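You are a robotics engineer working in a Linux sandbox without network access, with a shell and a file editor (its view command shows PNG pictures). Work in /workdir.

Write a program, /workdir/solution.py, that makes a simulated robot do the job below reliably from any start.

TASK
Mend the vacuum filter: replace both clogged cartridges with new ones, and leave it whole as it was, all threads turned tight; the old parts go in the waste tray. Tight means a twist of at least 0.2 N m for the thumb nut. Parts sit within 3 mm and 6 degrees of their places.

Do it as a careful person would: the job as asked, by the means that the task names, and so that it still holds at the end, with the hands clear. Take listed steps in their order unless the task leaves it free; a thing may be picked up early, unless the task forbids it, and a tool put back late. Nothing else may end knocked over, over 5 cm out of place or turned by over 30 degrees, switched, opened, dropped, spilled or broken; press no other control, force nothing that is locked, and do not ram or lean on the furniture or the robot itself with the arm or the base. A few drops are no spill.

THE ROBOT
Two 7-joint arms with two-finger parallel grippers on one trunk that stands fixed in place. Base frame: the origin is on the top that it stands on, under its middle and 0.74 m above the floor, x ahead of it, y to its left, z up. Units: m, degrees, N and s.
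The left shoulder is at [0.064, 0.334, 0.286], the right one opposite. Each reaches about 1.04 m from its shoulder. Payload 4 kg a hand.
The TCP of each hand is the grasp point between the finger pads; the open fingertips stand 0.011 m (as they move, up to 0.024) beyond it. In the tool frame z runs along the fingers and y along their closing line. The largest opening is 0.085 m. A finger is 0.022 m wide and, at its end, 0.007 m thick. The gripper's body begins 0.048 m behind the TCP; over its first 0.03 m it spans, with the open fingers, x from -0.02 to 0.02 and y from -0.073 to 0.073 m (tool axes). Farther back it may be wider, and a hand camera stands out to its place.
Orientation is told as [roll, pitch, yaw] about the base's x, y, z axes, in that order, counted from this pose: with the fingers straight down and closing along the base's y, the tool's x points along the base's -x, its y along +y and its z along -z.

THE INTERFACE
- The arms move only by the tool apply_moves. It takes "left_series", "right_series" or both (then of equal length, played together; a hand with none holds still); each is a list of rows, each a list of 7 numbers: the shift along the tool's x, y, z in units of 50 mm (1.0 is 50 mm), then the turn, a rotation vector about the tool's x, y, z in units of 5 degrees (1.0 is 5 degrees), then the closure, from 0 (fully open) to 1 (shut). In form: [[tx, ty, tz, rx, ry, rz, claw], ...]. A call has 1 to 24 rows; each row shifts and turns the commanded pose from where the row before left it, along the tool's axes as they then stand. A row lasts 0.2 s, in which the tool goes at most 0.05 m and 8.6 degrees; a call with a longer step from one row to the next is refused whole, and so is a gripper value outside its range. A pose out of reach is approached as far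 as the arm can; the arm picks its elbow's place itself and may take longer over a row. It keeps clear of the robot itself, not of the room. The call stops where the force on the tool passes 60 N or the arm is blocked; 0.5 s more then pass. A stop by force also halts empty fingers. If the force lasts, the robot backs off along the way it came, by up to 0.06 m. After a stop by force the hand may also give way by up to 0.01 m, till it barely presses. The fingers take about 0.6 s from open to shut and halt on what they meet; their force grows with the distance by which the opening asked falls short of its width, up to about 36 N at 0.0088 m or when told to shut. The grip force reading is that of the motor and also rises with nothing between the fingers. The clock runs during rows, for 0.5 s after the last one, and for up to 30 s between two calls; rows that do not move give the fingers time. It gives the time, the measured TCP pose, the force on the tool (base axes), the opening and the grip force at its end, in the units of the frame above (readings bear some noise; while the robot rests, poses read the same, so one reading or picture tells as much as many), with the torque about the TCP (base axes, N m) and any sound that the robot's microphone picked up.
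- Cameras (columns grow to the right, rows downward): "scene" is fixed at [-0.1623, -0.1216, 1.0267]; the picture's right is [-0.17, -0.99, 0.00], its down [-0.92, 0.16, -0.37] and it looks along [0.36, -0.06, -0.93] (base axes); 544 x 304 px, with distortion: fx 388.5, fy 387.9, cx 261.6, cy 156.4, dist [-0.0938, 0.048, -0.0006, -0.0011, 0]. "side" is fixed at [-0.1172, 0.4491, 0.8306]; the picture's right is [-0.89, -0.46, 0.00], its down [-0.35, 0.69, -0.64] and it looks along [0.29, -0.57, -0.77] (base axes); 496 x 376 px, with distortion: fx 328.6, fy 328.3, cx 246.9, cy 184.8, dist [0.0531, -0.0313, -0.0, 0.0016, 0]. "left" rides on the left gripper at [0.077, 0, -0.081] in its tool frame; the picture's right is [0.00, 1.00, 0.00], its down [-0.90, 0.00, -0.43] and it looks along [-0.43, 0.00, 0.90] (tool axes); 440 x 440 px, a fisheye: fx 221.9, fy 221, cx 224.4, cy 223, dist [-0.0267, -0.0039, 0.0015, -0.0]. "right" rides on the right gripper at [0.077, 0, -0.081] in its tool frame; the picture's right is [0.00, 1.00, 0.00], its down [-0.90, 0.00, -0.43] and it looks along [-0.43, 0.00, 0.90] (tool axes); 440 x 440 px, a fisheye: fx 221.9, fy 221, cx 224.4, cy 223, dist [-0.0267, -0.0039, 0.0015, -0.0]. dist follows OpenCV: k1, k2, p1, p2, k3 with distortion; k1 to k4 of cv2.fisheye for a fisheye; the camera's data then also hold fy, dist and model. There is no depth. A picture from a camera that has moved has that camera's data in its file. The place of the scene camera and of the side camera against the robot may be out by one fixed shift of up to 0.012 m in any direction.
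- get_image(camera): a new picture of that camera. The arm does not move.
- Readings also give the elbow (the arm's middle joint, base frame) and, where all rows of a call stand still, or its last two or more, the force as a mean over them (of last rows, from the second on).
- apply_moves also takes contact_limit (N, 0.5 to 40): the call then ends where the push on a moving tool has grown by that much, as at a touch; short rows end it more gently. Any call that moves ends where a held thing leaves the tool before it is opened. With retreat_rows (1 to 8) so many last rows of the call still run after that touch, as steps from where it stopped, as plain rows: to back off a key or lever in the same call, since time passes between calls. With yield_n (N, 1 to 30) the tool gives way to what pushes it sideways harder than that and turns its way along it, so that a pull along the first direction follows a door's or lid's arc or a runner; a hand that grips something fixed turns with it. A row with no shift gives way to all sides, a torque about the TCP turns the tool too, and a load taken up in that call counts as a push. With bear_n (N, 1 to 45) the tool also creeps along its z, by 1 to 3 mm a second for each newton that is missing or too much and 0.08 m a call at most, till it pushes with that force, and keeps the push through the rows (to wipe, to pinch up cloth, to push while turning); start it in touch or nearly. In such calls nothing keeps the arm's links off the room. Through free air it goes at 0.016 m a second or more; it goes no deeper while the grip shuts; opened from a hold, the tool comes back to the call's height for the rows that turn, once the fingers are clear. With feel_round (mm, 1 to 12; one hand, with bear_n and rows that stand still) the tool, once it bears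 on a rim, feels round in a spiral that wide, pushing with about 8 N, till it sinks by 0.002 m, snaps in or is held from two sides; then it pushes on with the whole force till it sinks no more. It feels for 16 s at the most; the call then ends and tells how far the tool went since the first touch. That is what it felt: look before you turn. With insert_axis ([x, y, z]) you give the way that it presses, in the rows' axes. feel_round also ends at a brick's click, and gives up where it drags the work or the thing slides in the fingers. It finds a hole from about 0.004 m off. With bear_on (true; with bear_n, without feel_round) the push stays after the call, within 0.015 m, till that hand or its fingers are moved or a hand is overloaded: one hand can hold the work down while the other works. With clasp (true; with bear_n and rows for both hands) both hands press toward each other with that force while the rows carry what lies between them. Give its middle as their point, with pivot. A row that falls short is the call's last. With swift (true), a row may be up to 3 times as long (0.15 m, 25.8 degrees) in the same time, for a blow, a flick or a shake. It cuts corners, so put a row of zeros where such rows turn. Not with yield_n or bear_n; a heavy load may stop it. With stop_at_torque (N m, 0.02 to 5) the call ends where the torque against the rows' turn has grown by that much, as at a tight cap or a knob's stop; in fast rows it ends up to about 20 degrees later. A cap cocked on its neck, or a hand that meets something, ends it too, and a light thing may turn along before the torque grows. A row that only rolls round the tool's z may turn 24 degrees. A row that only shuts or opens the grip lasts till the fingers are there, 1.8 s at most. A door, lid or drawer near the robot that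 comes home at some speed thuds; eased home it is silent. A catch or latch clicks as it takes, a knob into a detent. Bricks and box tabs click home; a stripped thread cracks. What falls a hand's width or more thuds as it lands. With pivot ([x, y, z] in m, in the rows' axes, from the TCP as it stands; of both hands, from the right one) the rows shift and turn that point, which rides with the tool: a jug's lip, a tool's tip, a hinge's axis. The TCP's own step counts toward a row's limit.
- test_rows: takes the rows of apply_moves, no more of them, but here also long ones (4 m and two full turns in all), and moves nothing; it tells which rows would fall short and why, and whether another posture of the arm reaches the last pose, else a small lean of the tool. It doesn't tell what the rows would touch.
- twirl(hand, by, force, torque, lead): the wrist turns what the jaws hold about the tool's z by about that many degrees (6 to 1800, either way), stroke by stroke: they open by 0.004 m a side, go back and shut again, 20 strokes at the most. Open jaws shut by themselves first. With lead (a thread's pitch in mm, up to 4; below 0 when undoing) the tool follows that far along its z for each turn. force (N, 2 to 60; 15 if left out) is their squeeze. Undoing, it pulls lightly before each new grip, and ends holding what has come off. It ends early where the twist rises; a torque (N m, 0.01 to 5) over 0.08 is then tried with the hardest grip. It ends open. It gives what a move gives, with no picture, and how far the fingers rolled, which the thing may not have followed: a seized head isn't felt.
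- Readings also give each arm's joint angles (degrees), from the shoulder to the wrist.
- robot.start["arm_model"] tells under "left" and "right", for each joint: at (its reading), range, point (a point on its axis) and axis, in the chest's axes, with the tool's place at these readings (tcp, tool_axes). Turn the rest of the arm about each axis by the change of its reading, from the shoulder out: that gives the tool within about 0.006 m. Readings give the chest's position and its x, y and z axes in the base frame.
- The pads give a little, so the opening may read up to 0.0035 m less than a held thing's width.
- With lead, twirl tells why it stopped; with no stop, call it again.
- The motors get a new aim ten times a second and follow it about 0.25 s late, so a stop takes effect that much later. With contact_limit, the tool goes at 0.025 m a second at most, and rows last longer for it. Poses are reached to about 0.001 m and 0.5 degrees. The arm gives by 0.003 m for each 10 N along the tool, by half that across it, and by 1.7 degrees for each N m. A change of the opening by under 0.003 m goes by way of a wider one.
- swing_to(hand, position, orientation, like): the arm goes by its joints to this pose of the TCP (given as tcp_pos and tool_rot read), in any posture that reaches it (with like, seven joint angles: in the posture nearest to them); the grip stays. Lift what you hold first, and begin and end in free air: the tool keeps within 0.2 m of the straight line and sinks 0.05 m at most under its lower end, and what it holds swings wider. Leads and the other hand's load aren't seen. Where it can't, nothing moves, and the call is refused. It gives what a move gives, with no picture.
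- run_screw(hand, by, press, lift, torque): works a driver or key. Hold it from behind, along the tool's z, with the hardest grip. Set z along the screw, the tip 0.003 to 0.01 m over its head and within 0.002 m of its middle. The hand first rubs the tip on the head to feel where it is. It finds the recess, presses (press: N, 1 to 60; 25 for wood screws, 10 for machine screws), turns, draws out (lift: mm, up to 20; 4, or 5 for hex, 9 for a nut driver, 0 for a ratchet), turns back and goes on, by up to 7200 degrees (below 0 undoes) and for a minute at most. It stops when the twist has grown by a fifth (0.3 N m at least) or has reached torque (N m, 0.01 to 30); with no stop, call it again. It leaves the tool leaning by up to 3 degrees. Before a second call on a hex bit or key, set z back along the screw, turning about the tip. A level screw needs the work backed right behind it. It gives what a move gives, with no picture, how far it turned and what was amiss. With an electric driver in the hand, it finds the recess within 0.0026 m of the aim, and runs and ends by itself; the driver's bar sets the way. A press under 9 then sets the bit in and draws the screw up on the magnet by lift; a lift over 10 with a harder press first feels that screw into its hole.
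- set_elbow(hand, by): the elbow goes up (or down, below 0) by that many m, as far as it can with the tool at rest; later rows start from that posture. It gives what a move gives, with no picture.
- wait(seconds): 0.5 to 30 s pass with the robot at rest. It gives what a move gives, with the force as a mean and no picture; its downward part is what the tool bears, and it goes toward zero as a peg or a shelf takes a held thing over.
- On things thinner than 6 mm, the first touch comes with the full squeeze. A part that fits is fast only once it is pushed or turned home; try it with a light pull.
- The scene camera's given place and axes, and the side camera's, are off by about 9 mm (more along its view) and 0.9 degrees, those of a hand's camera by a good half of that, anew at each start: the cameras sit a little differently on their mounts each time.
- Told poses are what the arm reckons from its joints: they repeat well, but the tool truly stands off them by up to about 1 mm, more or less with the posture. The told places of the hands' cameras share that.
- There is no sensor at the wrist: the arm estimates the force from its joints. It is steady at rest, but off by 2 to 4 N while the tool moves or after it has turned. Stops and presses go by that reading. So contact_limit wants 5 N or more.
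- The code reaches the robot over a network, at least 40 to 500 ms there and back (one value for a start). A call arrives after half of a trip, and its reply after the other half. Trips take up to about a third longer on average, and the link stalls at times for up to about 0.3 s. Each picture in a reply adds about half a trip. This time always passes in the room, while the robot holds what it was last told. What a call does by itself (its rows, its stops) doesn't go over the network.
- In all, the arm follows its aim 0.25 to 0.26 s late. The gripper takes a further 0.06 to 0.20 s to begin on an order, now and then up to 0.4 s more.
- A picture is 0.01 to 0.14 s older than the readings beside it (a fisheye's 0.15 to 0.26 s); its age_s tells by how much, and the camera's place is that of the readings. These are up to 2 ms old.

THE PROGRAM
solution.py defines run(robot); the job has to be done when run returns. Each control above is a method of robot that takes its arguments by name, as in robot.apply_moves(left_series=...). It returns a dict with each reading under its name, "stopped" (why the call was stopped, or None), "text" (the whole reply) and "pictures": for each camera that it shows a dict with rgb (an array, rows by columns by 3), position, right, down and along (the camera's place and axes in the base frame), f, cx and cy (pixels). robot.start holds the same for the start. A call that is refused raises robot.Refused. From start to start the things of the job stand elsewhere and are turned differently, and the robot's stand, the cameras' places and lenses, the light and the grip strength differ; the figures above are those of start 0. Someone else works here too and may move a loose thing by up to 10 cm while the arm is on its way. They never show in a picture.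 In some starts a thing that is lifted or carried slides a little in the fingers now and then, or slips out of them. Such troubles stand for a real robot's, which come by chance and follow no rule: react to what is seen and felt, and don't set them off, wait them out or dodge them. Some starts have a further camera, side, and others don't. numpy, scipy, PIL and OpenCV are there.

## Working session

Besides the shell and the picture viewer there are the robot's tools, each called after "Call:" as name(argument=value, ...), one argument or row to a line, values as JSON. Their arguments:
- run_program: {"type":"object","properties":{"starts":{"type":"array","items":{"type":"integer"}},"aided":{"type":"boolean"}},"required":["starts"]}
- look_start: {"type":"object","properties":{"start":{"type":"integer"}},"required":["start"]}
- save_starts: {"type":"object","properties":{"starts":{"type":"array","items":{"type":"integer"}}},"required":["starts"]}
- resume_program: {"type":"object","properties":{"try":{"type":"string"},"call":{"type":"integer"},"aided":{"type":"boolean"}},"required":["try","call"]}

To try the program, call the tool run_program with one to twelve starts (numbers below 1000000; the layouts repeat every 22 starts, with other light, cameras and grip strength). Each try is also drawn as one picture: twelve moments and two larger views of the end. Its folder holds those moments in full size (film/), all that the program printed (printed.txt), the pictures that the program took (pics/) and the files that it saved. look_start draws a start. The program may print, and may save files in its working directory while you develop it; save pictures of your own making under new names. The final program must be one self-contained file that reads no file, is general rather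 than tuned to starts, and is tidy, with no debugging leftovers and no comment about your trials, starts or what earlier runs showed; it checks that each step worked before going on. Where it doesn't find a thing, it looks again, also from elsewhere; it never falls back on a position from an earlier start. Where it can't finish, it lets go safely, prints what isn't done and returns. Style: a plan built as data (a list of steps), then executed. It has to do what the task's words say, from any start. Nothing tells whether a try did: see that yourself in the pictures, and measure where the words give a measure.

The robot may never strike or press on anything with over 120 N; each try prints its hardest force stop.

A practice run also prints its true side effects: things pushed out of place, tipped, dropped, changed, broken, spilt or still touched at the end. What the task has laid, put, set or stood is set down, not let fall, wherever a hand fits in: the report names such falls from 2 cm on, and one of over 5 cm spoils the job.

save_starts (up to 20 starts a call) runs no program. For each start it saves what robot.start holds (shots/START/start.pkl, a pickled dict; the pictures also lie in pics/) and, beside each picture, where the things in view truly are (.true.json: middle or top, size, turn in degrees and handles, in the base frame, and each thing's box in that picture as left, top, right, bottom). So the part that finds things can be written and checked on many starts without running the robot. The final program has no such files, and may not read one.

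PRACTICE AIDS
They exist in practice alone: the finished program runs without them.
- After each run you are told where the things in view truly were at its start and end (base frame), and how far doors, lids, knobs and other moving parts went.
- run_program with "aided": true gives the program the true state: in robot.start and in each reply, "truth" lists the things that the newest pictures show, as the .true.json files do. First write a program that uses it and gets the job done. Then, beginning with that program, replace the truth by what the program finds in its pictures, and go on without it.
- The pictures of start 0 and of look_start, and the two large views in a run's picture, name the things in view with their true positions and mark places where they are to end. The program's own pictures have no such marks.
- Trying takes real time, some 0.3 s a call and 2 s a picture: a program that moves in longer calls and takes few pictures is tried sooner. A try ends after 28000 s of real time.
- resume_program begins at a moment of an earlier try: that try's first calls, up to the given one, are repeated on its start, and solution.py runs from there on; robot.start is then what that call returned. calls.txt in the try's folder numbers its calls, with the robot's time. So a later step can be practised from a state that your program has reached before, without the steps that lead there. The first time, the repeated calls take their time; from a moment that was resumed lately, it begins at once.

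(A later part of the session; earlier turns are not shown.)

```bash
cd /workdir; ls; wc -l src/*; cat src/p6*
```

```text
dev
final_v1.py
final_v2.py
pics
runs
shots
solution.py
src
src_old
src_v14
src_v15
src_v16
src_v17
src_v18
start0
tab.py
v
  140 src/p0_head.py
   67 src/p1_parts.py
  216 src/p2_vision.py
  182 src/p3_reach.py
  139 src/p4_arm.py
  261 src/p5_bench.py
  604 src/p6_job.py
   53 src/p7_plan.py
 1662 total
# ---------------------------------------------------------------- the job

HEADINGS = np.arange(0.0, 360.0, 15.0)
LEANS, MOST_LEAN = range(-50, 61, 10), 65
TRAVEL_HEIGHT, LOOKOUT_HEIGHT = 0.2, 0.34
HUBS = np.array([[0.22, 0.12, 0.26], [0.2, 0.0, 0.24], [0.2, -0.12, 0.24], [0.24, 0.2, 0.34], [0.22, 0.0, 0.36]])
LOOKOUTS = 10
SLIDE = 0.014
HEMMED_IN, EXTRA_LEG = 12, 60.0
NUT_HOLD, LIGHT_GRIP = 0.028, 0.0225
STROKE, LAST_TURN = 170, 1.1 * PITCH
TIGHT, FIRM, AMPLE, LOBE = 0.25, 0.3, 0.9, 0.0011


class Job:
    """The actions of the plan. One arm works at a time; the other waits beside the bench."""

    def __init__(self, robot):
        readings = dict(robot.start)
        self.arms = [Arm(robot, side, readings) for side in ("right", "left")]
        self.bench = Bench(POST[:3] + [arm.linkage.column() for arm in self.arms])
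        self.survey, self.dead_ends, self.doubts = [], [], []

    # -- getting about

    def strain(self, arm, p, R, balls, but=None, margin=SELF_GAP):
        """How cramped tool poses are for an arm, while the other one waits."""
        other = self.arms[arm is self.arms[0]]
        waiting = other.linkage.solids(other.read("joint angles") if arm is self.arm else other.linkage.waiting_angles)
        strain = arm.linkage.strain(p, R, balls, self.bench.room() + self.bench.solids(but), POST + waiting, margin)
        for end in (end for whose, end in self.dead_ends if whose is arm):
            strain += BLOCKED * ((length(p - end.p) < 0.04) & (angle_between(R[..., 0], end.R[:, 0]) < 18))
        return strain

    def rise(self, height=TRAVEL_HEIGHT):
        if self.arm.pose.p[2] < height - 0.005:
            self.arm.line(self.arm.pose.at_height(height), 0.015 if self.arm.load else 0.03)

    def way(self, start, goal, roll):
        """Poses along the freest of several direct ways, or None if all are blocked."""
        arm = self.arm
        balls = hand_balls(WIDE_OPEN * (1 - arm.claw))
        if arm.load:
            balls = np.vstack([hand_balls(arm.load.span), arm.load.balls(arm.load.local)])
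        detours = itertools.product((0.26, 0.21, 0.31, 0.38), (0, 0.05, 0.12), (1, 0.4, 2.5))
        p, R = map(np.array, zip(*(arm.linkage.way(start, goal, roll, *detour) for detour in detours)))
        strain = self.strain(arm, p, R, balls, margin=0.0)
        best = np.argmin(strain.mean(1) + strain.max(1) + 3 * length(np.diff(p, axis=1)).sum(1))
        if strain[best].max() >= max(BLOCKED, 1.1 * strain[best, 0]):
            return None
        narrow = self.strain(arm, p[best], R[best], balls + [0, 0, 0, 0.035], margin=0.0) >= BLOCKED
        narrow = np.convolve(narrow, np.ones(4))[2:-2] > 0
        return stations(p[best], R[best], np.where(narrow, 0.06, 0.16), np.where(narrow, 25, 70))[1:]

    def route(self, goal):
        """Poses that lead to goal: directly, or else in the fewest legs by way of places high over
        its two ends and of hubs over the open bench. A goal with no route is shunned for a while."""
        arm, linkage = self.arm, self.arm.linkage
        vias = [goal, goal.at_height(LOOKOUT_HEIGHT), arm.pose.at_height(LOOKOUT_HEIGHT), linkage.waiting_pose]
        vias[3:3] = [Pose(hub, tool_axes(bearing(hub - linkage.foot) + twist))
                     for twist in (0, 90, -90) for hub in HUBS * [1, np.sign(linkage.foot[1]), 1]]
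        reached = [(arm.pose, arm.read("joint angles")[6], [])]
        for start, roll, poses in reached:
            for via in list(vias):
                leg = self.way(start, via, roll)
                if leg and via is goal:
                    return poses + leg
                if leg:
                    vias.remove(via)
                    reached.append((via, linkage.angles(via)[6], poses + leg))
        self.dead_ends = self.dead_ends[-5:] + [(arm, goal)]
        raise Mishap(f"the {arm.side} hand has no free way")

    def travel(self, goal):
        """Lift the hand clear and bring it to goal."""
        arm = self.arm
        self.rise()
        for pose in self.route(goal):
            arm.swing(pose)
        if length(arm.pose.p - goal.p) > 0.006 or angle_between(arm.pose.R.T, goal.R.T).max() > 3:
            raise Mishap(f"the {arm.side} hand fell short of its goal")

    def use(self, arm):
        """Give the work to an arm, once the other has gone to wait beside the bench."""
        if arm is not self.arm:
            self.travel(self.arm.linkage.waiting_pose)
            self.arm = arm

    def draw_in(self):
        for arm in self.arms:
            self.arm, foot = arm, arm.linkage.foot
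            self.rise(0.38)
            arm.line(Pose(foot + 0.24 * unit((arm.pose.p - foot) * [1, 1, 0]) + 0.38 * Z, arm.pose.R))
        self.use(self.arms[0])

    # -- looking

    def look(self):
        """Take a picture; check in it that a held yoke has not slid, and that nothing has been moved."""
        view, load = self.arm.snap(), self.arm.load
        if load and load.kind is YOKE:
            found = self.bench.in_hand(view, load)
            load.slid |= found.match < FAIR_MATCH or length(found.pose.p - load.pose.p) > 0.0025
            if not load.slid:
                load.put(found.pose, self.arm)
        if load:
            view = view.without([solid.points() for solid in load.solids()])
        moved = self.bench.notice(view) if view.calibrated else []
        if moved:
            raise Mishap(f"{' and '.join(moved)} has been moved")
        return view

    def look_over(self, cells, doubt, used):
        """Look from the unused lookout that shows most of the doubtful cells of the bench."""
        radius, around, twist = corners((0.26, 0.33, 0.4, 0.48), range(-120, 121, 15), range(-150, 151, 30)).T
        R, choices = tool_axes(around + twist), []
        for arm in [self.arm] if self.arm.load else self.arms:
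            p = arm.linkage.foot + radius[:, None] * tool_axes(around)[..., 0] + LOOKOUT_HEIGHT * Z
            gain = in_sight(p, R, cells, [other.linkage.foot for other in self.arms]) @ doubt
            gain *= (1.0 if arm is self.arm else 0.6) / (1 + self.strain(arm, p, R, hand_balls(WIDE_OPEN))) ** 2
            for view in used:
                gain[(length(p - view.tool.p) < 0.06) & (angle_between(R[..., 0], view.tool.R[:, 0]) < 40)] = 0
            choices.append((gain.max(), arm, Pose(p[gain.argmax()], R[gain.argmax()])))
        _, arm, lookout = max(choices, key=lambda choice: choice[0])
        self.use(arm)
        self.travel(lookout)
        if arm.claw and not arm.load:
            arm.open_to(WIDE_OPEN)
        return self.look()

    def find(self, name):
        """Search for a thing from one lookout after another. One that has gone missing is sought
        in ever wider circles, and after a while also as if it had fallen over."""
        bench, thing = self.bench, self.bench.things[name]
        cells, new = grid(*AREA, 0.04), thing.local is None
        near, spread = (0.2 * X, 0.5) if new else (thing.middle * [1, 1, 0], 0.1)
        doubt = np.exp(-length(cells - near) / spread) * (gap(bench.solids() + bench.stand + bench.room()[1:2], cells[:, None], 0) > 0.01)
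        views = self.survey if new else []
        for n in range(len(views) + LOOKOUTS):
            if n == len(views):
                views.append(self.look_over(cells, doubt, views))
            thing.fallen |= n > 2 and not new and bool(thing.slot)
            if any(bench.detect(view, thing, np.inf if new else 0.12 + 0.05 * n) for view in ([views[n]] if new else views[::-1])):
                if new and thing is bench.leaflet:
                    bench.place_wall()
                return
            view = bench.bare(views[n], thing)
            doubt[view.shows(view.project(cells)) & (length(cells - view.eye) < SIGHT)] *= 0.2
        thing.misses = []
        raise Mishap(f"{name} is nowhere to be seen")

    def find_lost(self):
        """Find what has gone missing. A part that fell from right over its slot is first felt for there."""
        bench = self.bench
        for thing in bench.things.values():
            if not (thing.lost and thing.local):
                continue
            if thing.fallen and not thing.misses and length((bench.places(thing, bench.manifold).spots[0] - thing.middle)[:2]) < 0.01:
                bench.seat(thing, STUD_TOP if thing.kind is NUT else None)
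            else:
                self.find(thing.name)

    def calibrate(self, side):
        """Learn how a hand's camera sits, from three views round the filter."""
        arm, manifold, views = self.arms[side == "left"], self.bench.manifold, []
        self.use(arm)
        centre, shifts = manifold.pose.p, grid((-0.1, 0.1), (-0.1, 0.1), 0.02)
        for twist, height in ((100, 0.2), (0, 0.26), (-100, 0.2)):
            R = tool_axes(np.full(len(shifts), bearing(centre - arm.linkage.foot) + twist * arm.linkage.roll_sign))
            p = centre - 0.03 * R[..., 0] + height * Z + shifts
            best = np.argmin(self.strain(arm, p, R, hand_balls(WIDE_OPEN)) + 10 * length(shifts))
            self.travel(Pose(p[best], R[best]))
            views.append(arm.snap())
        model = self.bench.model(manifold, manifold.pose)
        pose = fit(views, model, manifold.pose, SLIDE_AND_TURN, (16, 12, 8, 5, 3, 2, 2), fit_mount=True).pose
        checks = [fit([view], model, pose, SLIDE_AND_TURN, (3, 2)) for view in views]
        if any(check.match < 0.45 or length(check.pose.p - pose.p) > 0.002 for check in checks):
            manifold.lost = True
            raise Mishap("the views of the filter do not agree")
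        arm.mount = views[0].mount
        manifold.put(pose)
        self.survey = [View(view.picture, view.tool, WIDE_OPEN, arm.mount) if view.picture["side"] == side else view
                       for view in self.survey]
        self.bench.place_wall([view for view in self.survey if view.calibrated] + views)

    # -- choosing how to hold and where to set down

    def grasps(self, thing, lean):
        """Tool poses that hold a thing near its middle. The fingertips stay short of its underside,
        and of its far side, on which it may be stood."""
        headings = bearing(thing.axis) + 90 * (thing.span != thing.width) + np.array([0, 180])
        if thing.round and not thing.lying:
            headings = HEADINGS
        tall, long = (thing.width, thing.width + thing.height - thing.span) if thing.lying else (thing.height, thing.width)
        tips = corners((-0.011, 0.011), [0], [tip_reach(thing.width)]) @ tool_axes(0, lean).T
        up = max(0.004 if thing.lying else 0.017, 0.004 - tall / 2 - tips[:, 2].min())
        back = np.sign(lean) * max(0.005 - long / 2 + abs(tips[:, 0]).max(), 0)
        return thing.middle + up * Z - back * tool_axes(headings)[..., 0], tool_axes(headings, lean)

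    def setting(self, arm, thing, grip, places, like):
        """The cost and the tool pose, turned much like the axes like, to set a thing that is held at grip
        down on one of the places. If the hand holds it by its ends or can't lean far enough to set it upright,
        it is left tipped by a quarter turn or two, so that it can be taken up aslant from there."""
        bench, mounting, endwise = self.bench, places.bearer is self.bench.manifold, round(grip.R[1, 2])
        lean = min((np.degrees(np.arctan2(twin.R[0, 2], -twin.R[2, 2])) for twin in thing.twins(grip)), key=abs)
        if endwise:
            lean = heading_and_lean(like)[1] + np.copysign(90, heading_and_lean(like)[1])
        if mounting and abs(lean) > 5:
            return np.inf, None
        quarters, side = np.ceil((abs(lean) - MOST_LEAN) / 90), np.sign(lean)
        headings = heading_and_lean(like)[0] + HEADINGS
        if mounting and not thing.round:
            headings = np.array([bench.manifold.pose.yaw - bearing(tool_axes(0, lean) @ grip.R[:, 0])])
        spot, heading = np.indices((len(places.spots), len(headings))).reshape(2, -1)
        R = tool_axes(headings, lean - 90 * quarters * side)[heading]
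        p = places.spots[spot] + (thing.width if quarters == 1 else thing.height) / 2 * Z - R @ grip(thing.height / 2 * Z)
        cost = places.cost[spot] + angle_between(R[..., 1], like[:, 1]) / 300 + BLOCKED * (arm.linkage.posture(p, R)[2] < 2)
        if mounting and thing.kind is NUT:
            cost += self.turning_cost(arm, thing, headings)[heading]
        if not mounting:
            balls = thing.balls(grip)
            centres = carried(p, R, balls)
            room = gap(bench.solids(thing) + bench.stand, centres, balls[:, 3])
            cost += 2 * np.maximum(1 - room / 0.05, 0) ** 2 + BLOCKED * (room < 0.008)
            if not places.bearer:
                cost += BLOCKED * (bench.top().distance(centres).max(-1) > 0)
        total, balls = np.full(len(cost), np.inf), hand_balls(thing.gape)
        for few in np.array_split(np.argsort(cost), 1 + len(cost) // 400):
            if cost[few[0]] >= min(total.min(), BLOCKED):
                break
            total[few] = cost[few] + self.column_strain(arm, p[few], R[few], balls, thing)
            if quarters:
                aslant = [tool_axes(headings[heading[few]] + 90 * (1 + end - side * endwise), 45 * side * end) for end in ENDS]
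                strains = [self.column_strain(arm, p[few], axes, balls, thing) for axes in aslant]
                total[few] += np.min(strains, 0, initial=EXTRA_LEG / 2)
        return total.min() + EXTRA_LEG * quarters, Pose(p[total.argmin()], R[total.argmin()])

    def stopovers(self, thing, places):
        """Spots on the bench, the better the more easily a hand can bring a thing on from there to the places."""
        free = self.bench.places(thing, None)
        if not places.bearer:
            return free
        hold, balls = max(thing.height / 2 + 0.017, 0.028) * Z, hand_balls(thing.gape)
        p, costs = free.spots + hold, []
        for arm in self.arms:
            onward, lean = min(
                (self.setting(arm, thing, Pose(hold, tool_axes(heading, lean)).inverse(), places, arm.pose.R)[0] + abs(lean) / 20, lean)
                for lean in LEANS for heading in ([0] if thing.round else [0, 180]))
            costs += [onward + self.column_strain(arm, p, tool_axes(np.full(len(p), heading), lean), balls, thing)
                      for heading in HEADINGS[::3]]
        return free._replace(cost=free.cost + np.min(costs, 0, initial=EXTRA_LEG))

    def column_strain(self, arm, p, R, balls, but=None):
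        """The worst strain on the way straight down to each pose."""
        return np.max([self.strain(arm, p + share * (TRAVEL_HEIGHT - p[:, 2:]) * Z, R, balls, but) for share in (0, 0.4, 1)], 0)
< truncated lines 284-330 >
...VEL_HEIGHT))
        hover = min(thing.levels()[1] + 0.045, TRAVEL_HEIGHT)
        for _ in range(2):
            before = thing.pose
            self.bench.sight(self.look(), thing.on if thing.on is self.bench.manifold else thing)
            erect = thing.round and not thing.lying
            grasp = grasp.shifted(thing.pose.p - before.p) if erect else thing.pose * before.inverse() * grasp
            arm.settle(grasp.at_height(hover))
        if arm.feel_down(grasp.p[2], 0.004):
            if thing.fallen:
                thing.lose()
            raise Mishap(f"the fingers met something on the way down to {thing.name}")
        arm.settle(grasp)
        if length(arm.pose.p - grasp.p) > 0.0025:
            raise Mishap(f"the {arm.side} hand fell short of {thing.name}")

    def take(self, thing, bearer):
        """Pick a thing up so that it can go to a bearer, or else to a handier spot on the bench."""
        places = self.bench.places(thing, bearer)
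        thing.slid |= thing.pose.tilt > 3
        for thing.span, thing.gape in thing.pinches():
            choice = (not thing.slid and self.choose(thing, places)) or self.choose(thing, self.stopovers(thing, places))
            if choice:
                break
        else:
            self.make_way(thing)
            raise Mishap(f"no hand could get at {thing.name}")
        self.reach(thing, *choice)
        thing.settled = False
        if self.screwed(thing):
            self.unscrew(thing)
        self.arm.take_up(thing)
        self.rise()

    def make_way(self, thing):
        """Make room at a thing that is hemmed in: move a loose part that stands by it, or draw it out."""
        thing.berth = HEMMED_IN
        thing.span, thing.gape = thing.pinches()[0]
        near = [(other.solids()[0].distance(thing.middle), other.name) for other in self.bench.others()
                if other.slot and not other.on and other.berth < HEMMED_IN]
        if near and min(near)[0] < 0.1:
            self.bench.things[min(near)[1]].settled = False
            self.move(min(near)[1], "bench")
        elif thing.on is not self.bench.manifold:
            self.draw_out(thing)

    def draws(self, thing):
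        """Ways to draw a thing along with the shut fingertips on top of it, as (cost, arm, start, shift);
        the cost is mostly that of taking hold of it afterwards."""
        pose, bearer, solids = thing.pose, thing.on, self.bench.solids(thing) + self.bench.stand
        R = tool_axes(HEADINGS[:, None], np.array([0, -20, 20, -40, 40])).reshape(-1, 3, 3)
        top = thing.middle + (thing.width if thing.lying else thing.height) / 2 * Z
        p = top - tip_reach(0.0) * R[..., 2] + 0.011 * np.sign(R[:, 2:, 0]) * R[..., 0]
        for shift in np.vstack([ring(0.035, 0, count=12), ring(0.07, 0, count=12)]):
            if gap(solids, thing.middle + np.outer([0.5, 1], shift), thing.width / 2) < 0 or self.bench.top().distance(top + shift) > 0.05:
                continue
            thing.put(pose.shifted(shift))
            afterwards = self.holds(thing)[0][0]
            thing.put(pose, bearer)
            for arm in self.arms:
                cost = sum(self.column_strain(arm, p + share * shift, R, hand_balls(0.0), thing) for share in (0, 0.5, 1))
                best = np.argmin(cost + 10 * R[:, 2, 2])
                if cost[best] < BLOCKED:
                    yield afterwards + cost[best], arm, Pose(p[best], R[best]), shift

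    def draw_out(self, thing):
        """Draw a thing to where a hand gets at it more easily; it then has to be found again."""
        draws = sorted(self.draws(thing), key=lambda draw: draw[0])
        for _, arm, start, shift in draws[:1]:
            self.use(arm)
            self.travel(start.at_height(TRAVEL_HEIGHT))
            arm.open_to(0.0)
            if arm.feel_down(start.p[2] - 0.01, 0.004):
                arm.line(arm.pose.shifted(shift), 0.003, bear_n=4)
        thing.lose(missed=not draws)

    def set_down(self, thing, bearer, goal):
        """Stand the held thing on the bench or in the tray, and see that it stands."""
        arm = self.arm
        view = self.look()
        if bearer:
            self.bench.sight(view, bearer)
        arm.line(goal.shifted(0.07 * Z), 0.02)
        touched = arm.feel_down(goal.p[2] + 0.01, 0.005) or arm.feel_down(goal.p[2] - 0.03, 0.0015)
        if not touched or arm.pose.p[2] - goal.p[2] > SLIDE * (1 + thing.slid):
            thing.slid = True
            raise Mishap(f"{thing.name} did not come to rest at the height of its place")
        pose = min(thing.twins(thing.pose), key=lambda twin: twin.tilt)
        level = Rotation.align_vectors([Z], [pose.R[:, 2]])[0].as_matrix() if pose.tilt < 45 else np.eye(3)
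        arm.let_go().put(Pose(pose.p + (goal.p - arm.pose.p) * Z, level @ pose.R), bearer)
        arm.open_to(thing.gape)
        self.rise(thing.levels()[1] + 0.07)
        thing.fallen, thing.slid = thing.slid, False
        self.bench.sight(arm.snap(), thing)
        thing.settled = thing.pose.tilt < 20
        thing.fallen = not thing.settled

    def hold_over_slot(self, thing, clearance):
        """Bring the held part over its place on the manifold; tell the tool's pose when it is home."""
        arm, manifold, slot = self.arm, self.bench.manifold, thing.slot
        R = tool_axes(arm.pose.yaw + (0 if thing.round else manifold.pose.yaw - thing.pose.yaw))
        home = Pose(manifold.pose([slot.x, 0, slot.home]) - R @ thing.local.p, R)
        arm.settle(home.shifted((slot.entry - slot.home + clearance) * Z))
        return home

    def line_up(self, thing):
        """Take the manifold's place anew from high up and from close by, and hold the part over it."""
        for clearance in (0.02, 0.009):
            self.bench.sight(self.look(), self.bench.manifold)
            if thing.slid:
                raise Mishap(f"{thing.name} slid in the fingers")
            home = self.hold_over_slot(thing, clearance)
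        return home

    def mount(self, thing):
        """Put the held part on its place on the manifold, and feel that it is home."""
        arm, home = self.arm, self.line_up(thing)
        if not arm.feel_down(home.p[2] + 0.012, 0.003) and thing.kind is BOWL:
            arm.settle(home.shifted(0.012 * Z))
        touched = arm.feel_down(home.p[2] - SLIDE, 0.001)
        if touched and abs(arm.pose.p[2] - home.p[2]) > 0.0025:
            arm.feel_round()
        if not touched or arm.pose.p[2] - home.p[2] > 0.8 * SLIDE:
            thing.slid = True
            raise Mishap(f"{thing.name} did not go home")
        self.bench.seat(arm.let_go())
        arm.open_to(thing.gape)
        self.check_seat(thing)

    def check_seat(self, thing):
        """Touch the top of a fitted part with the shut fingertips: it has to be at its proper height."""
        arm, level = self.arm, thing.levels()[1] + tip_reach(0.0)
        arm.line(arm.pose.at_height(level + 0.016))
        arm.open_to(0.0)
        touched = arm.feel_down(level - 0.007, 0.0015)
        excess = arm.pose.p[2] - level
        self.rise()
        if not touched or excess < -0.005:
            thing.lose()
            raise Mishap(f"{thing.name} has not stayed on the filter")
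        if excess > 0.0025:
            thing.local, thing.slid = thing.local.shifted(excess * Z), True
            raise Mishap(f"{thing.name} stands {1000 * excess:.0f} mm too high")
        thing.settled = True

    def move(self, name, where):
        """Bring a part to the manifold, the tray or a free spot on the bench, in as many legs as it takes."""
        thing, bearer = self.bench.things[name], self.bench.things.get(where)
        if self.arm.load not in (None, thing):
            self.move(self.arm.load.name, "bench")
        for _ in range(5):
            if thing.on is bearer and thing.settled:
                return
            if self.arm.load is not thing:
                self.take(thing, bearer)
            places = self.bench.places(thing, bearer)
            cost, goal = self.setting(self.arm, thing, thing.local, places, self.arm.pose.R)
            if cost >= BLOCKED or (thing.slid and bearer is self.bench.manifold):
                places = self.stopovers(thing, places)
                cost, goal = self.setting(self.arm, thing, thing.local, places, self.arm.pose.R)
            if cost >= BLOCKED:
                raise Mishap(f"there is no room to set {name} down")
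            self.travel(goal.at_height(TRAVEL_HEIGHT))
            if places.bearer is not self.bench.manifold:
                self.set_down(thing, places.bearer, goal)
            elif thing.kind is NUT:
                self.screw_on(thing)
            else:
                self.mount(thing)
        raise Mishap(f"{name} does not get to the {where}")

    # -- turning nuts

    def wind_back(self, nut, by):
        """Roll the hand back about a nut's stud; tell how much of a turn by that angle then has room."""
        arm, aside = self.arm, np.array([0, -25, 25])
        room = max((self.room_to_turn(arm, nut, arm.pose.yaw + aside) + [-aside, aside]).T, key=sum)
        if room.sum() < 30:
            raise Mishap(f"there is no room to turn {nut.name}")
        arm.roll(-room[1] if by > 0 else room[0])
        if not arm.load:
            arm.settle(Pose(nut.pose(NUT_HOLD * Z), tool_axes(arm.pose.yaw)))
        return float(np.clip(by, -room.sum(), room.sum()))

    def note_stroke(self, nut, by):
        """Note how far down its stud a stroke has brought a nut, and that it now stands under the hand."""
        manifold = self.bench.manifold
        self.bench.seat(nut, np.clip(nut.local.p[2] - by / 360 * PITCH, nut.slot.home, STUD_TOP))
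        manifold.put(manifold.pose.shifted((self.arm.pose.p - nut.pose.p) * [1, 1, 0]))

    def twirl(self, nut, by, **settings):
        """One stroke that feels the thread; tell whether the nut has come off or bears."""
        rolled, stopped = self.arm.twirl(by, **settings)
        self.note_stroke(nut, rolled)
        if "nothing" in stopped:
            nut.lose()
            raise Mishap(f"the fingers did not find {nut.name}")
        return "come off" in stopped if by < 0 else bool(stopped)

    def spin(self, nut, distance):
        """Run a free nut down its stud by a distance, or up, with a grip that would slip rather than force."""
        arm, left = self.arm, distance / PITCH * 360
        while abs(left) > 60:
            by = self.wind_back(nut, left)
            arm.open_to(LIGHT_GRIP)
            if arm.read("opening") < LIGHT_GRIP + 0.0012:
                raise Mishap(f"the fingers did not find {nut.name}")
            arm.roll(by, PITCH)
            arm.open_to(nut.width + 0.014)
            self.note_stroke(nut, by)
            left -= by

    def unscrew(self, nut):
        for _ in range(16):
            if self.twirl(nut, self.wind_back(nut, -STROKE), force=30):
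                return nut.put(nut.pose.at_height(self.arm.pose.p[2] - NUT_HOLD))
            self.spin(nut, min(nut.local.p[2] + LAST_TURN - STUD_TOP, 0))
        raise Mishap(f"{nut.name} does not come off")

    def screw_on(self, nut):
        """Set the held nut on its stud, and turn it most of the way down."""
        arm, by = self.arm, self.wind_back(nut, STROKE)
        rest = self.line_up(nut).p[2] + STUD_TOP - nut.slot.home
        if not arm.feel_down(rest - SLIDE, 0.001):
            nut.slid = True
            raise Mishap(f"{nut.name} missed its stud")
        nut.put(nut.pose.at_height(STUD_TOP), arm)
        found = self.bench.in_hand(arm.snap(), nut)
        if found.match > FAIR_MATCH and length(found.pose.p - nut.pose.p) > 0.0025:
            nut.put(found.pose, arm)
            arm.line(arm.pose.shifted(0.004 * Z))
            self.hold_over_slot(nut, 0.004)
            arm.feel_down(arm.pose.p[2] - 0.01, 0.001)
        arm.feel_round()
        self.bench.seat(arm.let_go(), STUD_TOP)
        self.twirl(nut, by, force=20, torque=FIRM)
        self.spin(nut, nut.local.p[2] - LAST_TURN - nut.slot.home)
        nut.settled = True

    def wrench(self, nut):
        """Turn a nut on with the hardest grip, till it stands still and the fingers ride over its lobes;
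        tell the twist that this takes, or 0 if it keeps turning. The hand presses down meanwhile,
        so that the filter does not turn along."""
        arm, notches = self.arm, int(self.wind_back(nut, STROKE) // NOTCH)
        torques, openings, twist, firm = [arm.notch() for _ in range(3)], [], 0.0, False
        arm.open_to(0.0)
        arm.line(arm.pose.shifted(-0.003 * Z))
        while len(torques) < notches and not (firm and twist > FIRM):
            torques.append(arm.notch())
            openings.append(arm.read("opening"))
            means = np.convolve(torques, np.ones(3) / 3, "valid")
            twist = max(twist, means[-1] - means.min())
            firm |= openings[-1] - min(openings) > LOBE or twist > AMPLE
        arm.line(arm.pose.shifted(0.003 * Z))
        arm.open_to(nut.gape)
        return twist * firm

    def tighten(self, name):
        """Turn a nut down till it bears, then on till its twist is measured to be enough."""
        nut = self.bench.things[name]
        self.move(name, "manifold")
        cost, arm, grasp = self.holds(nut)[0]
        if cost >= BLOCKED:
            raise Mishap(f"no hand can get at {name}")
        self.reach(nut, arm, grasp)
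        for _ in range(3):
            if not any(self.twirl(nut, self.wind_back(nut, STROKE), force=20, torque=FIRM) for _ in range(16)):
                self.bench.seat(nut, STUD_TOP)
                nut.settled = False
                raise Mishap(f"{name} has not caught its thread")
            twist = self.wrench(nut)
            if twist >= TIGHT:
                return print(f"{name} is tight: {twist:.2f} N m")
        self.doubts.append(f"{name} is not known to be tight")

    # -- ending

    def inspect(self):
        """From above, with the hand clear: the yoke and the nuts are on their places."""
        bench = self.bench
        self.rise(0.26)
        self.arm.open_to(WIDE_OPEN)
        view = self.look_over(bench.manifold.pose(corners((-0.15, 0, 0.15), (-0.08, 0.08), [0])), np.ones(6), [])
        bench.sight(view, bench.manifold)
        for thing in bench.others():
            if thing.kind is NUT or thing.kind is YOKE:
                found = bench.measure(view, thing)
                if found.seen > 0.5 and length(found.pose.p - thing.pose.p) > 0.003:
                    raise Mishap(f"{thing.name} is off its place")

    def give_up(self):
        """Set down what is held, and lift the hand clear."""
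        for _ in range(3):
            try:
                if self.arm.load:
                    self.move(self.arm.load.name, "bench")
                self.arm.open_to(self.arm.read("opening") + 0.01)
                return self.rise(0.26)
            except Mishap as mishap:
                print(f"letting go: {mishap}")
```

```bash
cd /workdir; cat src/p7* src/p5*
```

```text
# ---------------------------------------------------------------- the plan

TRIES = 12

PLAN = [
    ("draw the hands in", Job.draw_in),
    ("find the filter", Job.find, "manifold"),
    ("find the leaflet", Job.find, "leaflet"),
    ("check the right hand's camera", Job.calibrate, "right"),
    ("find a new cartridge", Job.find, "new cartridge 1"),
    ("find the other new cartridge", Job.find, "new cartridge 2"),
    ("find the waste tray", Job.find, "tray"),
    ("check the left hand's camera", Job.calibrate, "left"),
    ("unscrew the first thumb nut", Job.move, "nut 1", "bench"),
    ("unscrew the second thumb nut", Job.move, "nut 2", "bench"),
    ("lift off the yoke", Job.move, "yoke", "bench"),
    ("lift off the first bowl", Job.move, "bowl 1", "bench"),
    ("lift off the second bowl", Job.move, "bowl 2", "bench"),
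    ("put the first clogged cartridge in the tray", Job.move, "old cartridge 1", "tray"),
    ("put the second clogged cartridge in the tray", Job.move, "old cartridge 2", "tray"),
    ("fit the first new cartridge", Job.move, "new cartridge 1", "manifold"),
    ("fit the second new cartridge", Job.move, "new cartridge 2", "manifold"),
    ("put the first bowl back", Job.move, "bowl 1", "manifold"),
    ("put the second bowl back", Job.move, "bowl 2", "manifold"),
    ("put the yoke back", Job.move, "yoke", "manifold"),
    ("screw the first thumb nut on", Job.move, "nut 1", "manifold"),
    ("screw the second thumb nut on", Job.move, "nut 2", "manifold"),
    ("tighten the second thumb nut", Job.tighten, "nut 2"),
    ("tighten the first thumb nut", Job.tighten, "nut 1"),
    ("look the filter over", Job.inspect),
]


def attempt(job, title, action, *arguments):
    """Do one step, going on from where things stand after each mishap; tell whether it got done."""
    for _ in range(TRIES):
        try:
            job.find_lost()
            action(job, *arguments)
            return True
        except Mishap as mishap:
            print(f"{title}: {mishap}")
    return False


def run(robot):
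    job = Job(robot)
    for n, step in enumerate(PLAN):
        if not attempt(job, *step):
            job.give_up()
            print("Not done: " + "; ".join(title for title, *_ in PLAN[n:]))
            return
    print("Not done: " + "; ".join(job.doubts) if job.doubts else "The filter is mended.")
# ---------------------------------------------------------------- what is known of the bench

AREA = ((-0.1, 0.5), (-0.6, 0.6))
GOOD_MATCH, FAIR_MATCH = 0.55, 0.3
MOVED, CLOSE = 0.008, 0.23
FINGER_ROOM = 0.022

# Spots on a bearer (None for the bench), and what speaks against each.
Places = namedtuple("Places", "bearer spots cost")


class Thing:
    """A thing and where it is. local is its pose on what bears it: a thing, an arm or the bench (None).
    It is lost while its place isn't known, fallen while it may lie any way up, slid while it may sit
    askew in the fingers, and settled once it has been put down and checked. span is its width between
    the fingers, gape how wide they open for it, berth how much it matters to keep other things away
    from it, and misses are the places where it was sought in vain."""

    def __init__(self, name, kind, slot):
        self.name, self.kind, self.slot = name, kind, slot
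        self.round, self.width, self.height = len(kind.yaws) == 1, kind.size[1], kind.size[2]
        self.on, self.local = None, None
        self.lost, self.fallen, self.slid, self.settled = True, False, False, False
        self.span, self.gape, self.berth, self.misses = self.width, self.width + FINGER_ROOM, 2 * (kind is FRESH), []

    def put(self, pose, on=None):
        self.on, self.local = on, on.pose.inverse() * pose if on else pose
        self.lost = False

    def lose(self, fallen=True, missed=True):
        """Note that it has left the place where it was thought to be."""
        self.put(self.pose)
        self.lost, self.settled = True, False
        self.fallen |= fallen
        if missed and self.slot:
            self.misses.append(self.middle)

    @property
    def pose(self):
        return self.on.pose * self.local if self.on else self.local

    @property
    def middle(self):
        return self.pose(self.height / 2 * Z)

    @property
    def axis(self):
        """The way that it is round about, or else its long side."""
        return self.pose.R[:, 2 if self.round else 0]

    @property
    def lying(self):
        return abs(self.pose.tilt - 90) < 45

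    def pinches(self):
        """Spans and gapes for it, the best first: across it with room, with little room, or by its ends."""
        ends = [(self.height, self.height + FINGER_ROOM / 2)] * int(self.round and self.lying and self.kind is not BOWL)
        return [(self.width, self.width + FINGER_ROOM), (self.width, self.width + FINGER_ROOM / 2)] + ends

    def solids(self):
        return [solid.moved(self.pose) for solid in self.kind.body]

    def levels(self):
        """The heights of its lowest and highest points."""
        heights = np.vstack([solid.points() for solid in self.solids()])[:, 2]
        return heights.min(), heights.max()

    def balls(self, grip):
        """Balls that fill it, in the frame of a tool that holds it at the pose grip."""
        if self.round:
            middles, radius = corners([0], [0], (self.height / 4, self.height * 3 / 4)), np.hypot(self.width / 2, self.height / 4)
        else:
            middles, radius = corners(np.linspace(-0.46, 0.46, 12) * self.kind.size[0], [0], [self.height / 2]), 0.64 * self.width
        return np.c_[grip(middles), np.full(len(middles), radius)]

    def twins(self, pose):
        """A pose, and the one turned end for end if that is the same for this thing."""
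        if self.kind in (NUT, BOWL):
            return [pose]
        return [pose, pose * (Pose(self.height * Z, turn(Y, 180)) if self.round else flat(0, 0, 180))]

    def rests(self):
        """The ways in which it may be resting."""
        return [Rest(0, self.kind.outline, 0), *(self.kind.rests if self.fallen else ())]

    def rest_at(self, pose):
        return min([*self.rests(), *self.kind.rests], key=lambda rest: abs(rest.tilt - pose.tilt))

    def attitudes(self, rest):
        """Its poses when it rests in that way, with its middle over the origin."""
        if not rest.tilt:
            return [flat(0, 0, yaw) for yaw in self.kind.yaws]
        tipped = Pose(R=turn(Y, rest.tilt)) * Pose(-self.height / 2 * Z)
        if rest.tilt == 180:
            return [tipped.shifted(self.height / 2 * Z)]
        return [flat(0, 0, yaw, self.width / 2) * tipped for yaw in range(0, 360, 15)]


class Bench:
    def __init__(self, stand):
        self.things = {name: Thing(name, *entry) for name, entry in INVENTORY.items()}
        self.manifold, self.leaflet, self.tray = (self.things[name] for name in ("manifold", "leaflet", "tray"))
        self.stand, self.wall = stand, 0.42
        for thing in self.things.values():
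            if thing.slot and thing.kind is not FRESH:
                self.seat(thing)

    def seat(self, thing, height=None):
        thing.on, thing.local, thing.lost = self.manifold, Pose([thing.slot.x, 0, height or thing.slot.home]), False

    def others(self, but=None):
        """The things that stand at known places."""
        return [thing for thing in self.things.values() if thing is not but and not thing.lost
                and not isinstance(thing.on, Arm) and not (thing.on and thing.on.lost)]

    def solids(self, but=None):
        return [solid for thing in self.others(but) for solid in thing.solids()]

    def room(self):
        """The bench top, and the bounds to keep within: the wall behind the leaflet, and more
        distance from it beside the bench, where no camera has checked."""
        return [Solid(Pose(-Z), (4, 4, 2)), Solid(Pose((self.wall + 1) * X), (2, 4, 4)), Solid(Pose(-1.3 * X), (2, 4, 4)),
                *(Solid(Pose([max(self.wall - 0.065, 0.385) + 1, side * 1.4, 0]), (2, 2, 4)) for side in ENDS)]

    def place_wall(self, views=()):
        """The wall stands right behind the leaflet; calibrated views tell more exactly where that is."""
        leaflet = self.leaflet
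        if views:
            found = fit([self.single_out(view, leaflet) for view in views], LEAFLET.outline, leaflet.pose, SLIDE_AND_TURN, (8, 5, 3, 2))
            if found.match > GOOD_MATCH:
                leaflet.put(found.pose)
        self.wall = leaflet.solids()[0].points()[:, 0].max()

    def top(self):
        """The space over the part of the bench that lies between the arms' feet and the wall."""
        return standing((self.wall - 0.04, 0.68, 0.2), x=self.wall / 2 - 0.02)

    def model(self, thing, pose):
        """A thing's outline; the manifold's includes its nuts and yoke, and is hidden by its cartridges."""
        riders = [part for part in self.things.values() if part.on is thing is self.manifold and part.kind is not BOWL]
        return thing.rest_at(pose).outline + [
            Piece(part.local(piece.points), piece.shade if part.kind in (NUT, YOKE) else None) for part in riders
            for piece in (part.kind.outline if part.kind is not FRESH else CLOGGED.outline)]

    def blockers(self, thing):
        """The solids of other things that may hide a thing; the bowls are clear."""
        return [solid for other in self.others(thing) if other.kind is not BOWL and not other.on is thing is self.manifold
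                for solid in other.solids()]

    def bare(self, view, thing):
        """The view, where it shows the bare bench or the thing."""
        return view.without([solid.points() for solid in self.stand + self.blockers(thing)])

    def lookalikes(self, thing):
        """The pieces of other things that could be taken for a thing."""
        return [other.pose(piece.points) for other in self.others(thing) if not other.on is thing is self.manifold
                for piece in other.kind.outline if piece.shade == thing.kind.outline[-1].shade]

    def single_out(self, view, thing, pose=None):
        """The view without what could hide a thing, were it at pose, or be taken for it."""
        if not pose and (thing.on is self.manifold or isinstance(thing.on, Arm)):
            return view.without([solid.points() for solid in POST[:3]])
        targets = (pose or thing.pose)(corners(*np.outer(thing.kind.size[:2], (-0.4, 0, 0.4)), [min(thing.height / 2, 0.03)]))
        rays = targets + np.arange(0.01, 0.3, 0.004)[:, None, None] * unit(view.eye - targets)
        in_front = [solid for solid in self.blockers(thing) if solid.distance(rays).min() < 0.002]
        return view.without(self.lookalikes(thing) + [solid.points() for solid in self.stand + in_front])

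    def measure(self, view, thing):
        return fit([self.single_out(view, thing)], self.model(thing, thing.pose), thing.pose, SLIDE_AND_TURN)

    def guesses(self, view, thing, within):
        """Likely poses of a thing on the bench; after a fall also on the manifold."""
        tiles = grid(*AREA, TILE)
        tiles = tiles[length(tiles - view.eye) < 0.68]
        if thing.local:
            tiles = tiles[length((tiles - thing.middle)[:, :2]) < within + 0.7 * TILE]
        grounds, guesses = [(self.bare(view, thing), tiles)], []
        if thing.fallen:
            guesses += [thing.pose] * (not thing.lost)
            grounds.append((view, self.manifold.pose(corners((-0.06, 0, 0.06), [0], [0.03]))))
        plain = view.without(self.lookalikes(thing))
        for (bare, tiles), rest in itertools.product(grounds, thing.rests()):
            attitudes = thing.attitudes(rest)
            guesses += scan(plain, bare, [piece for piece in self.model(thing, attitudes[0]) if piece.shade], attitudes, tiles)
        return guesses

    def candidates(self, view, thing, within, least):
        """Fits of a thing to what a view shows on the bench, within some distance of where it was."""
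        propped = thing.fallen and not thing.round
        freedom, reaches = (ANY_WAY, (14, 10, 8, 6, 4, 3, 2)) if propped else (SLIDE_AND_TURN, (6, 4, 3, 2))
        for guess in self.guesses(view, thing, within):
            found = fit([self.single_out(view, thing, guess)], self.model(thing, guess), guess, freedom, reaches, not view.calibrated)
            middle = found.pose(thing.height / 2 * Z)
            near = not thing.local or length((middle - thing.middle)[:2]) < within
            misses = sum(length(middle - miss) < 0.012 for miss in thing.misses)
            free = not thing.round or gap(self.stand + self.solids(thing), middle[None], min(thing.kind.size) / 2) > -0.012
            if near and free and found.seen > 0.5 and found.match * min(found.seen / 0.8, 1) > least + 0.2 * misses:
                yield found

    def detect(self, view, thing, within=np.inf, least=GOOD_MATCH):
        """Search a view for a thing; note its place if it shows."""
        fits = list(self.candidates(view, thing, within, least))
        if not fits:
            return False
        pose = max(fits, key=lambda found: found.match * found.seen + thing.rest_at(found.pose).bonus).pose
        if thing.local:
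            pose = max(thing.twins(pose), key=lambda twin: twin.R[:, 2 * thing.round] @ thing.pose.R[:, 2 * thing.round])
        middle = pose(thing.height / 2 * Z)
        in_tray = thing.slot and not self.tray.lost and standing(TRAY.size).moved(self.tray.pose).distance(middle) < 0.005
        thing.put(*((pose.shifted(TRAY_FLOOR * Z), self.tray) if in_tray else (pose,)))
        return True

    def notice(self, view):
        """Follow any thing that the view shows to have been moved; tell which."""
        moved = []
        for thing in self.others():
            distance = length(thing.middle - view.eye)
            if thing.on or distance > 0.5:
                continue
            before, found, blur = thing.pose, self.measure(view, thing), max(MOVED, 0.04 * distance)
            gone = found.seen > 0.6 and (found.match < FAIR_MATCH or length(found.pose.p - before.p) > blur)
            if gone and self.detect(view, thing, 0.12, max(GOOD_MATCH, found.match - 0.02)) and length(thing.pose.p - before.p) > blur:
                moved.append(thing.name)
        return moved

    def sight(self, view, thing):
        """Take a thing's exact place from a view of it. Only a close view tells which way up it has fallen,
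        or that it is gone from where it was put."""
        middle, axis, found = thing.middle, thing.pose.R[:, 2], self.measure(view, thing)
        if found.seen < 0.15:
            return
        close = length(middle - view.eye) < CLOSE
        doubtful = found.match < GOOD_MATCH or (thing.fallen and close)
        if not (doubtful and any(self.detect(view, thing, within) for within in (0.03, 0.12))):
            if found.match >= FAIR_MATCH:
                thing.put(found.pose, thing.on)
            elif close or not thing.settled:
                thing.lose(fallen=False, missed=not thing.settled)
                raise Mishap(f"{thing.name} is not where it was")
        if length(thing.middle - middle) > MOVED or angle_between(thing.pose.R[:, 2], axis) > 25:
            raise Mishap(f"{thing.name} has been moved")

    def in_hand(self, view, thing):
        """Where a view shows a held thing, if it is at the height that it should have."""
        ahead = np.cross(Z, view.tool.R[:, 1])
        freedom = np.array([[*ahead * 0.02, 0, 0, 0]]) if thing.round else SLIDE_AND_TURN
        return fit([self.single_out(view, thing)], thing.kind.outline, thing.pose, freedom, (12, 8, 5, 3, 2))

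    def places(self, thing, bearer):
        """Where the foot of a thing could go on a bearer."""
        if bearer is self.manifold:
            return Places(bearer, bearer.pose([[thing.slot.x, 0, thing.slot.home]]), np.zeros(1))
        if bearer is self.tray:
            return Places(bearer, bearer.pose(corners((-0.04, 0.04), (-0.018, 0, 0.018), [TRAY_FLOOR])), np.zeros(6))
        spots = grid((0.02, self.wall - 0.06), (-0.32, 0.32), 0.016)
        taken = self.stand + self.solids(thing) + [standing(TRAY.size).moved(self.tray.pose)]
        spots = spots[gap(taken, spots[:, None] + 0.01 * Z, 0) > thing.width / 2 + 0.008]
        crowding = sum(other.berth * np.maximum(1 - length(spots - other.middle) / 0.2, 0) for other in self.others(thing))
        return Places(None, spots, 3 * length(spots - thing.middle * [1, 1, 0]) + crowding)
```

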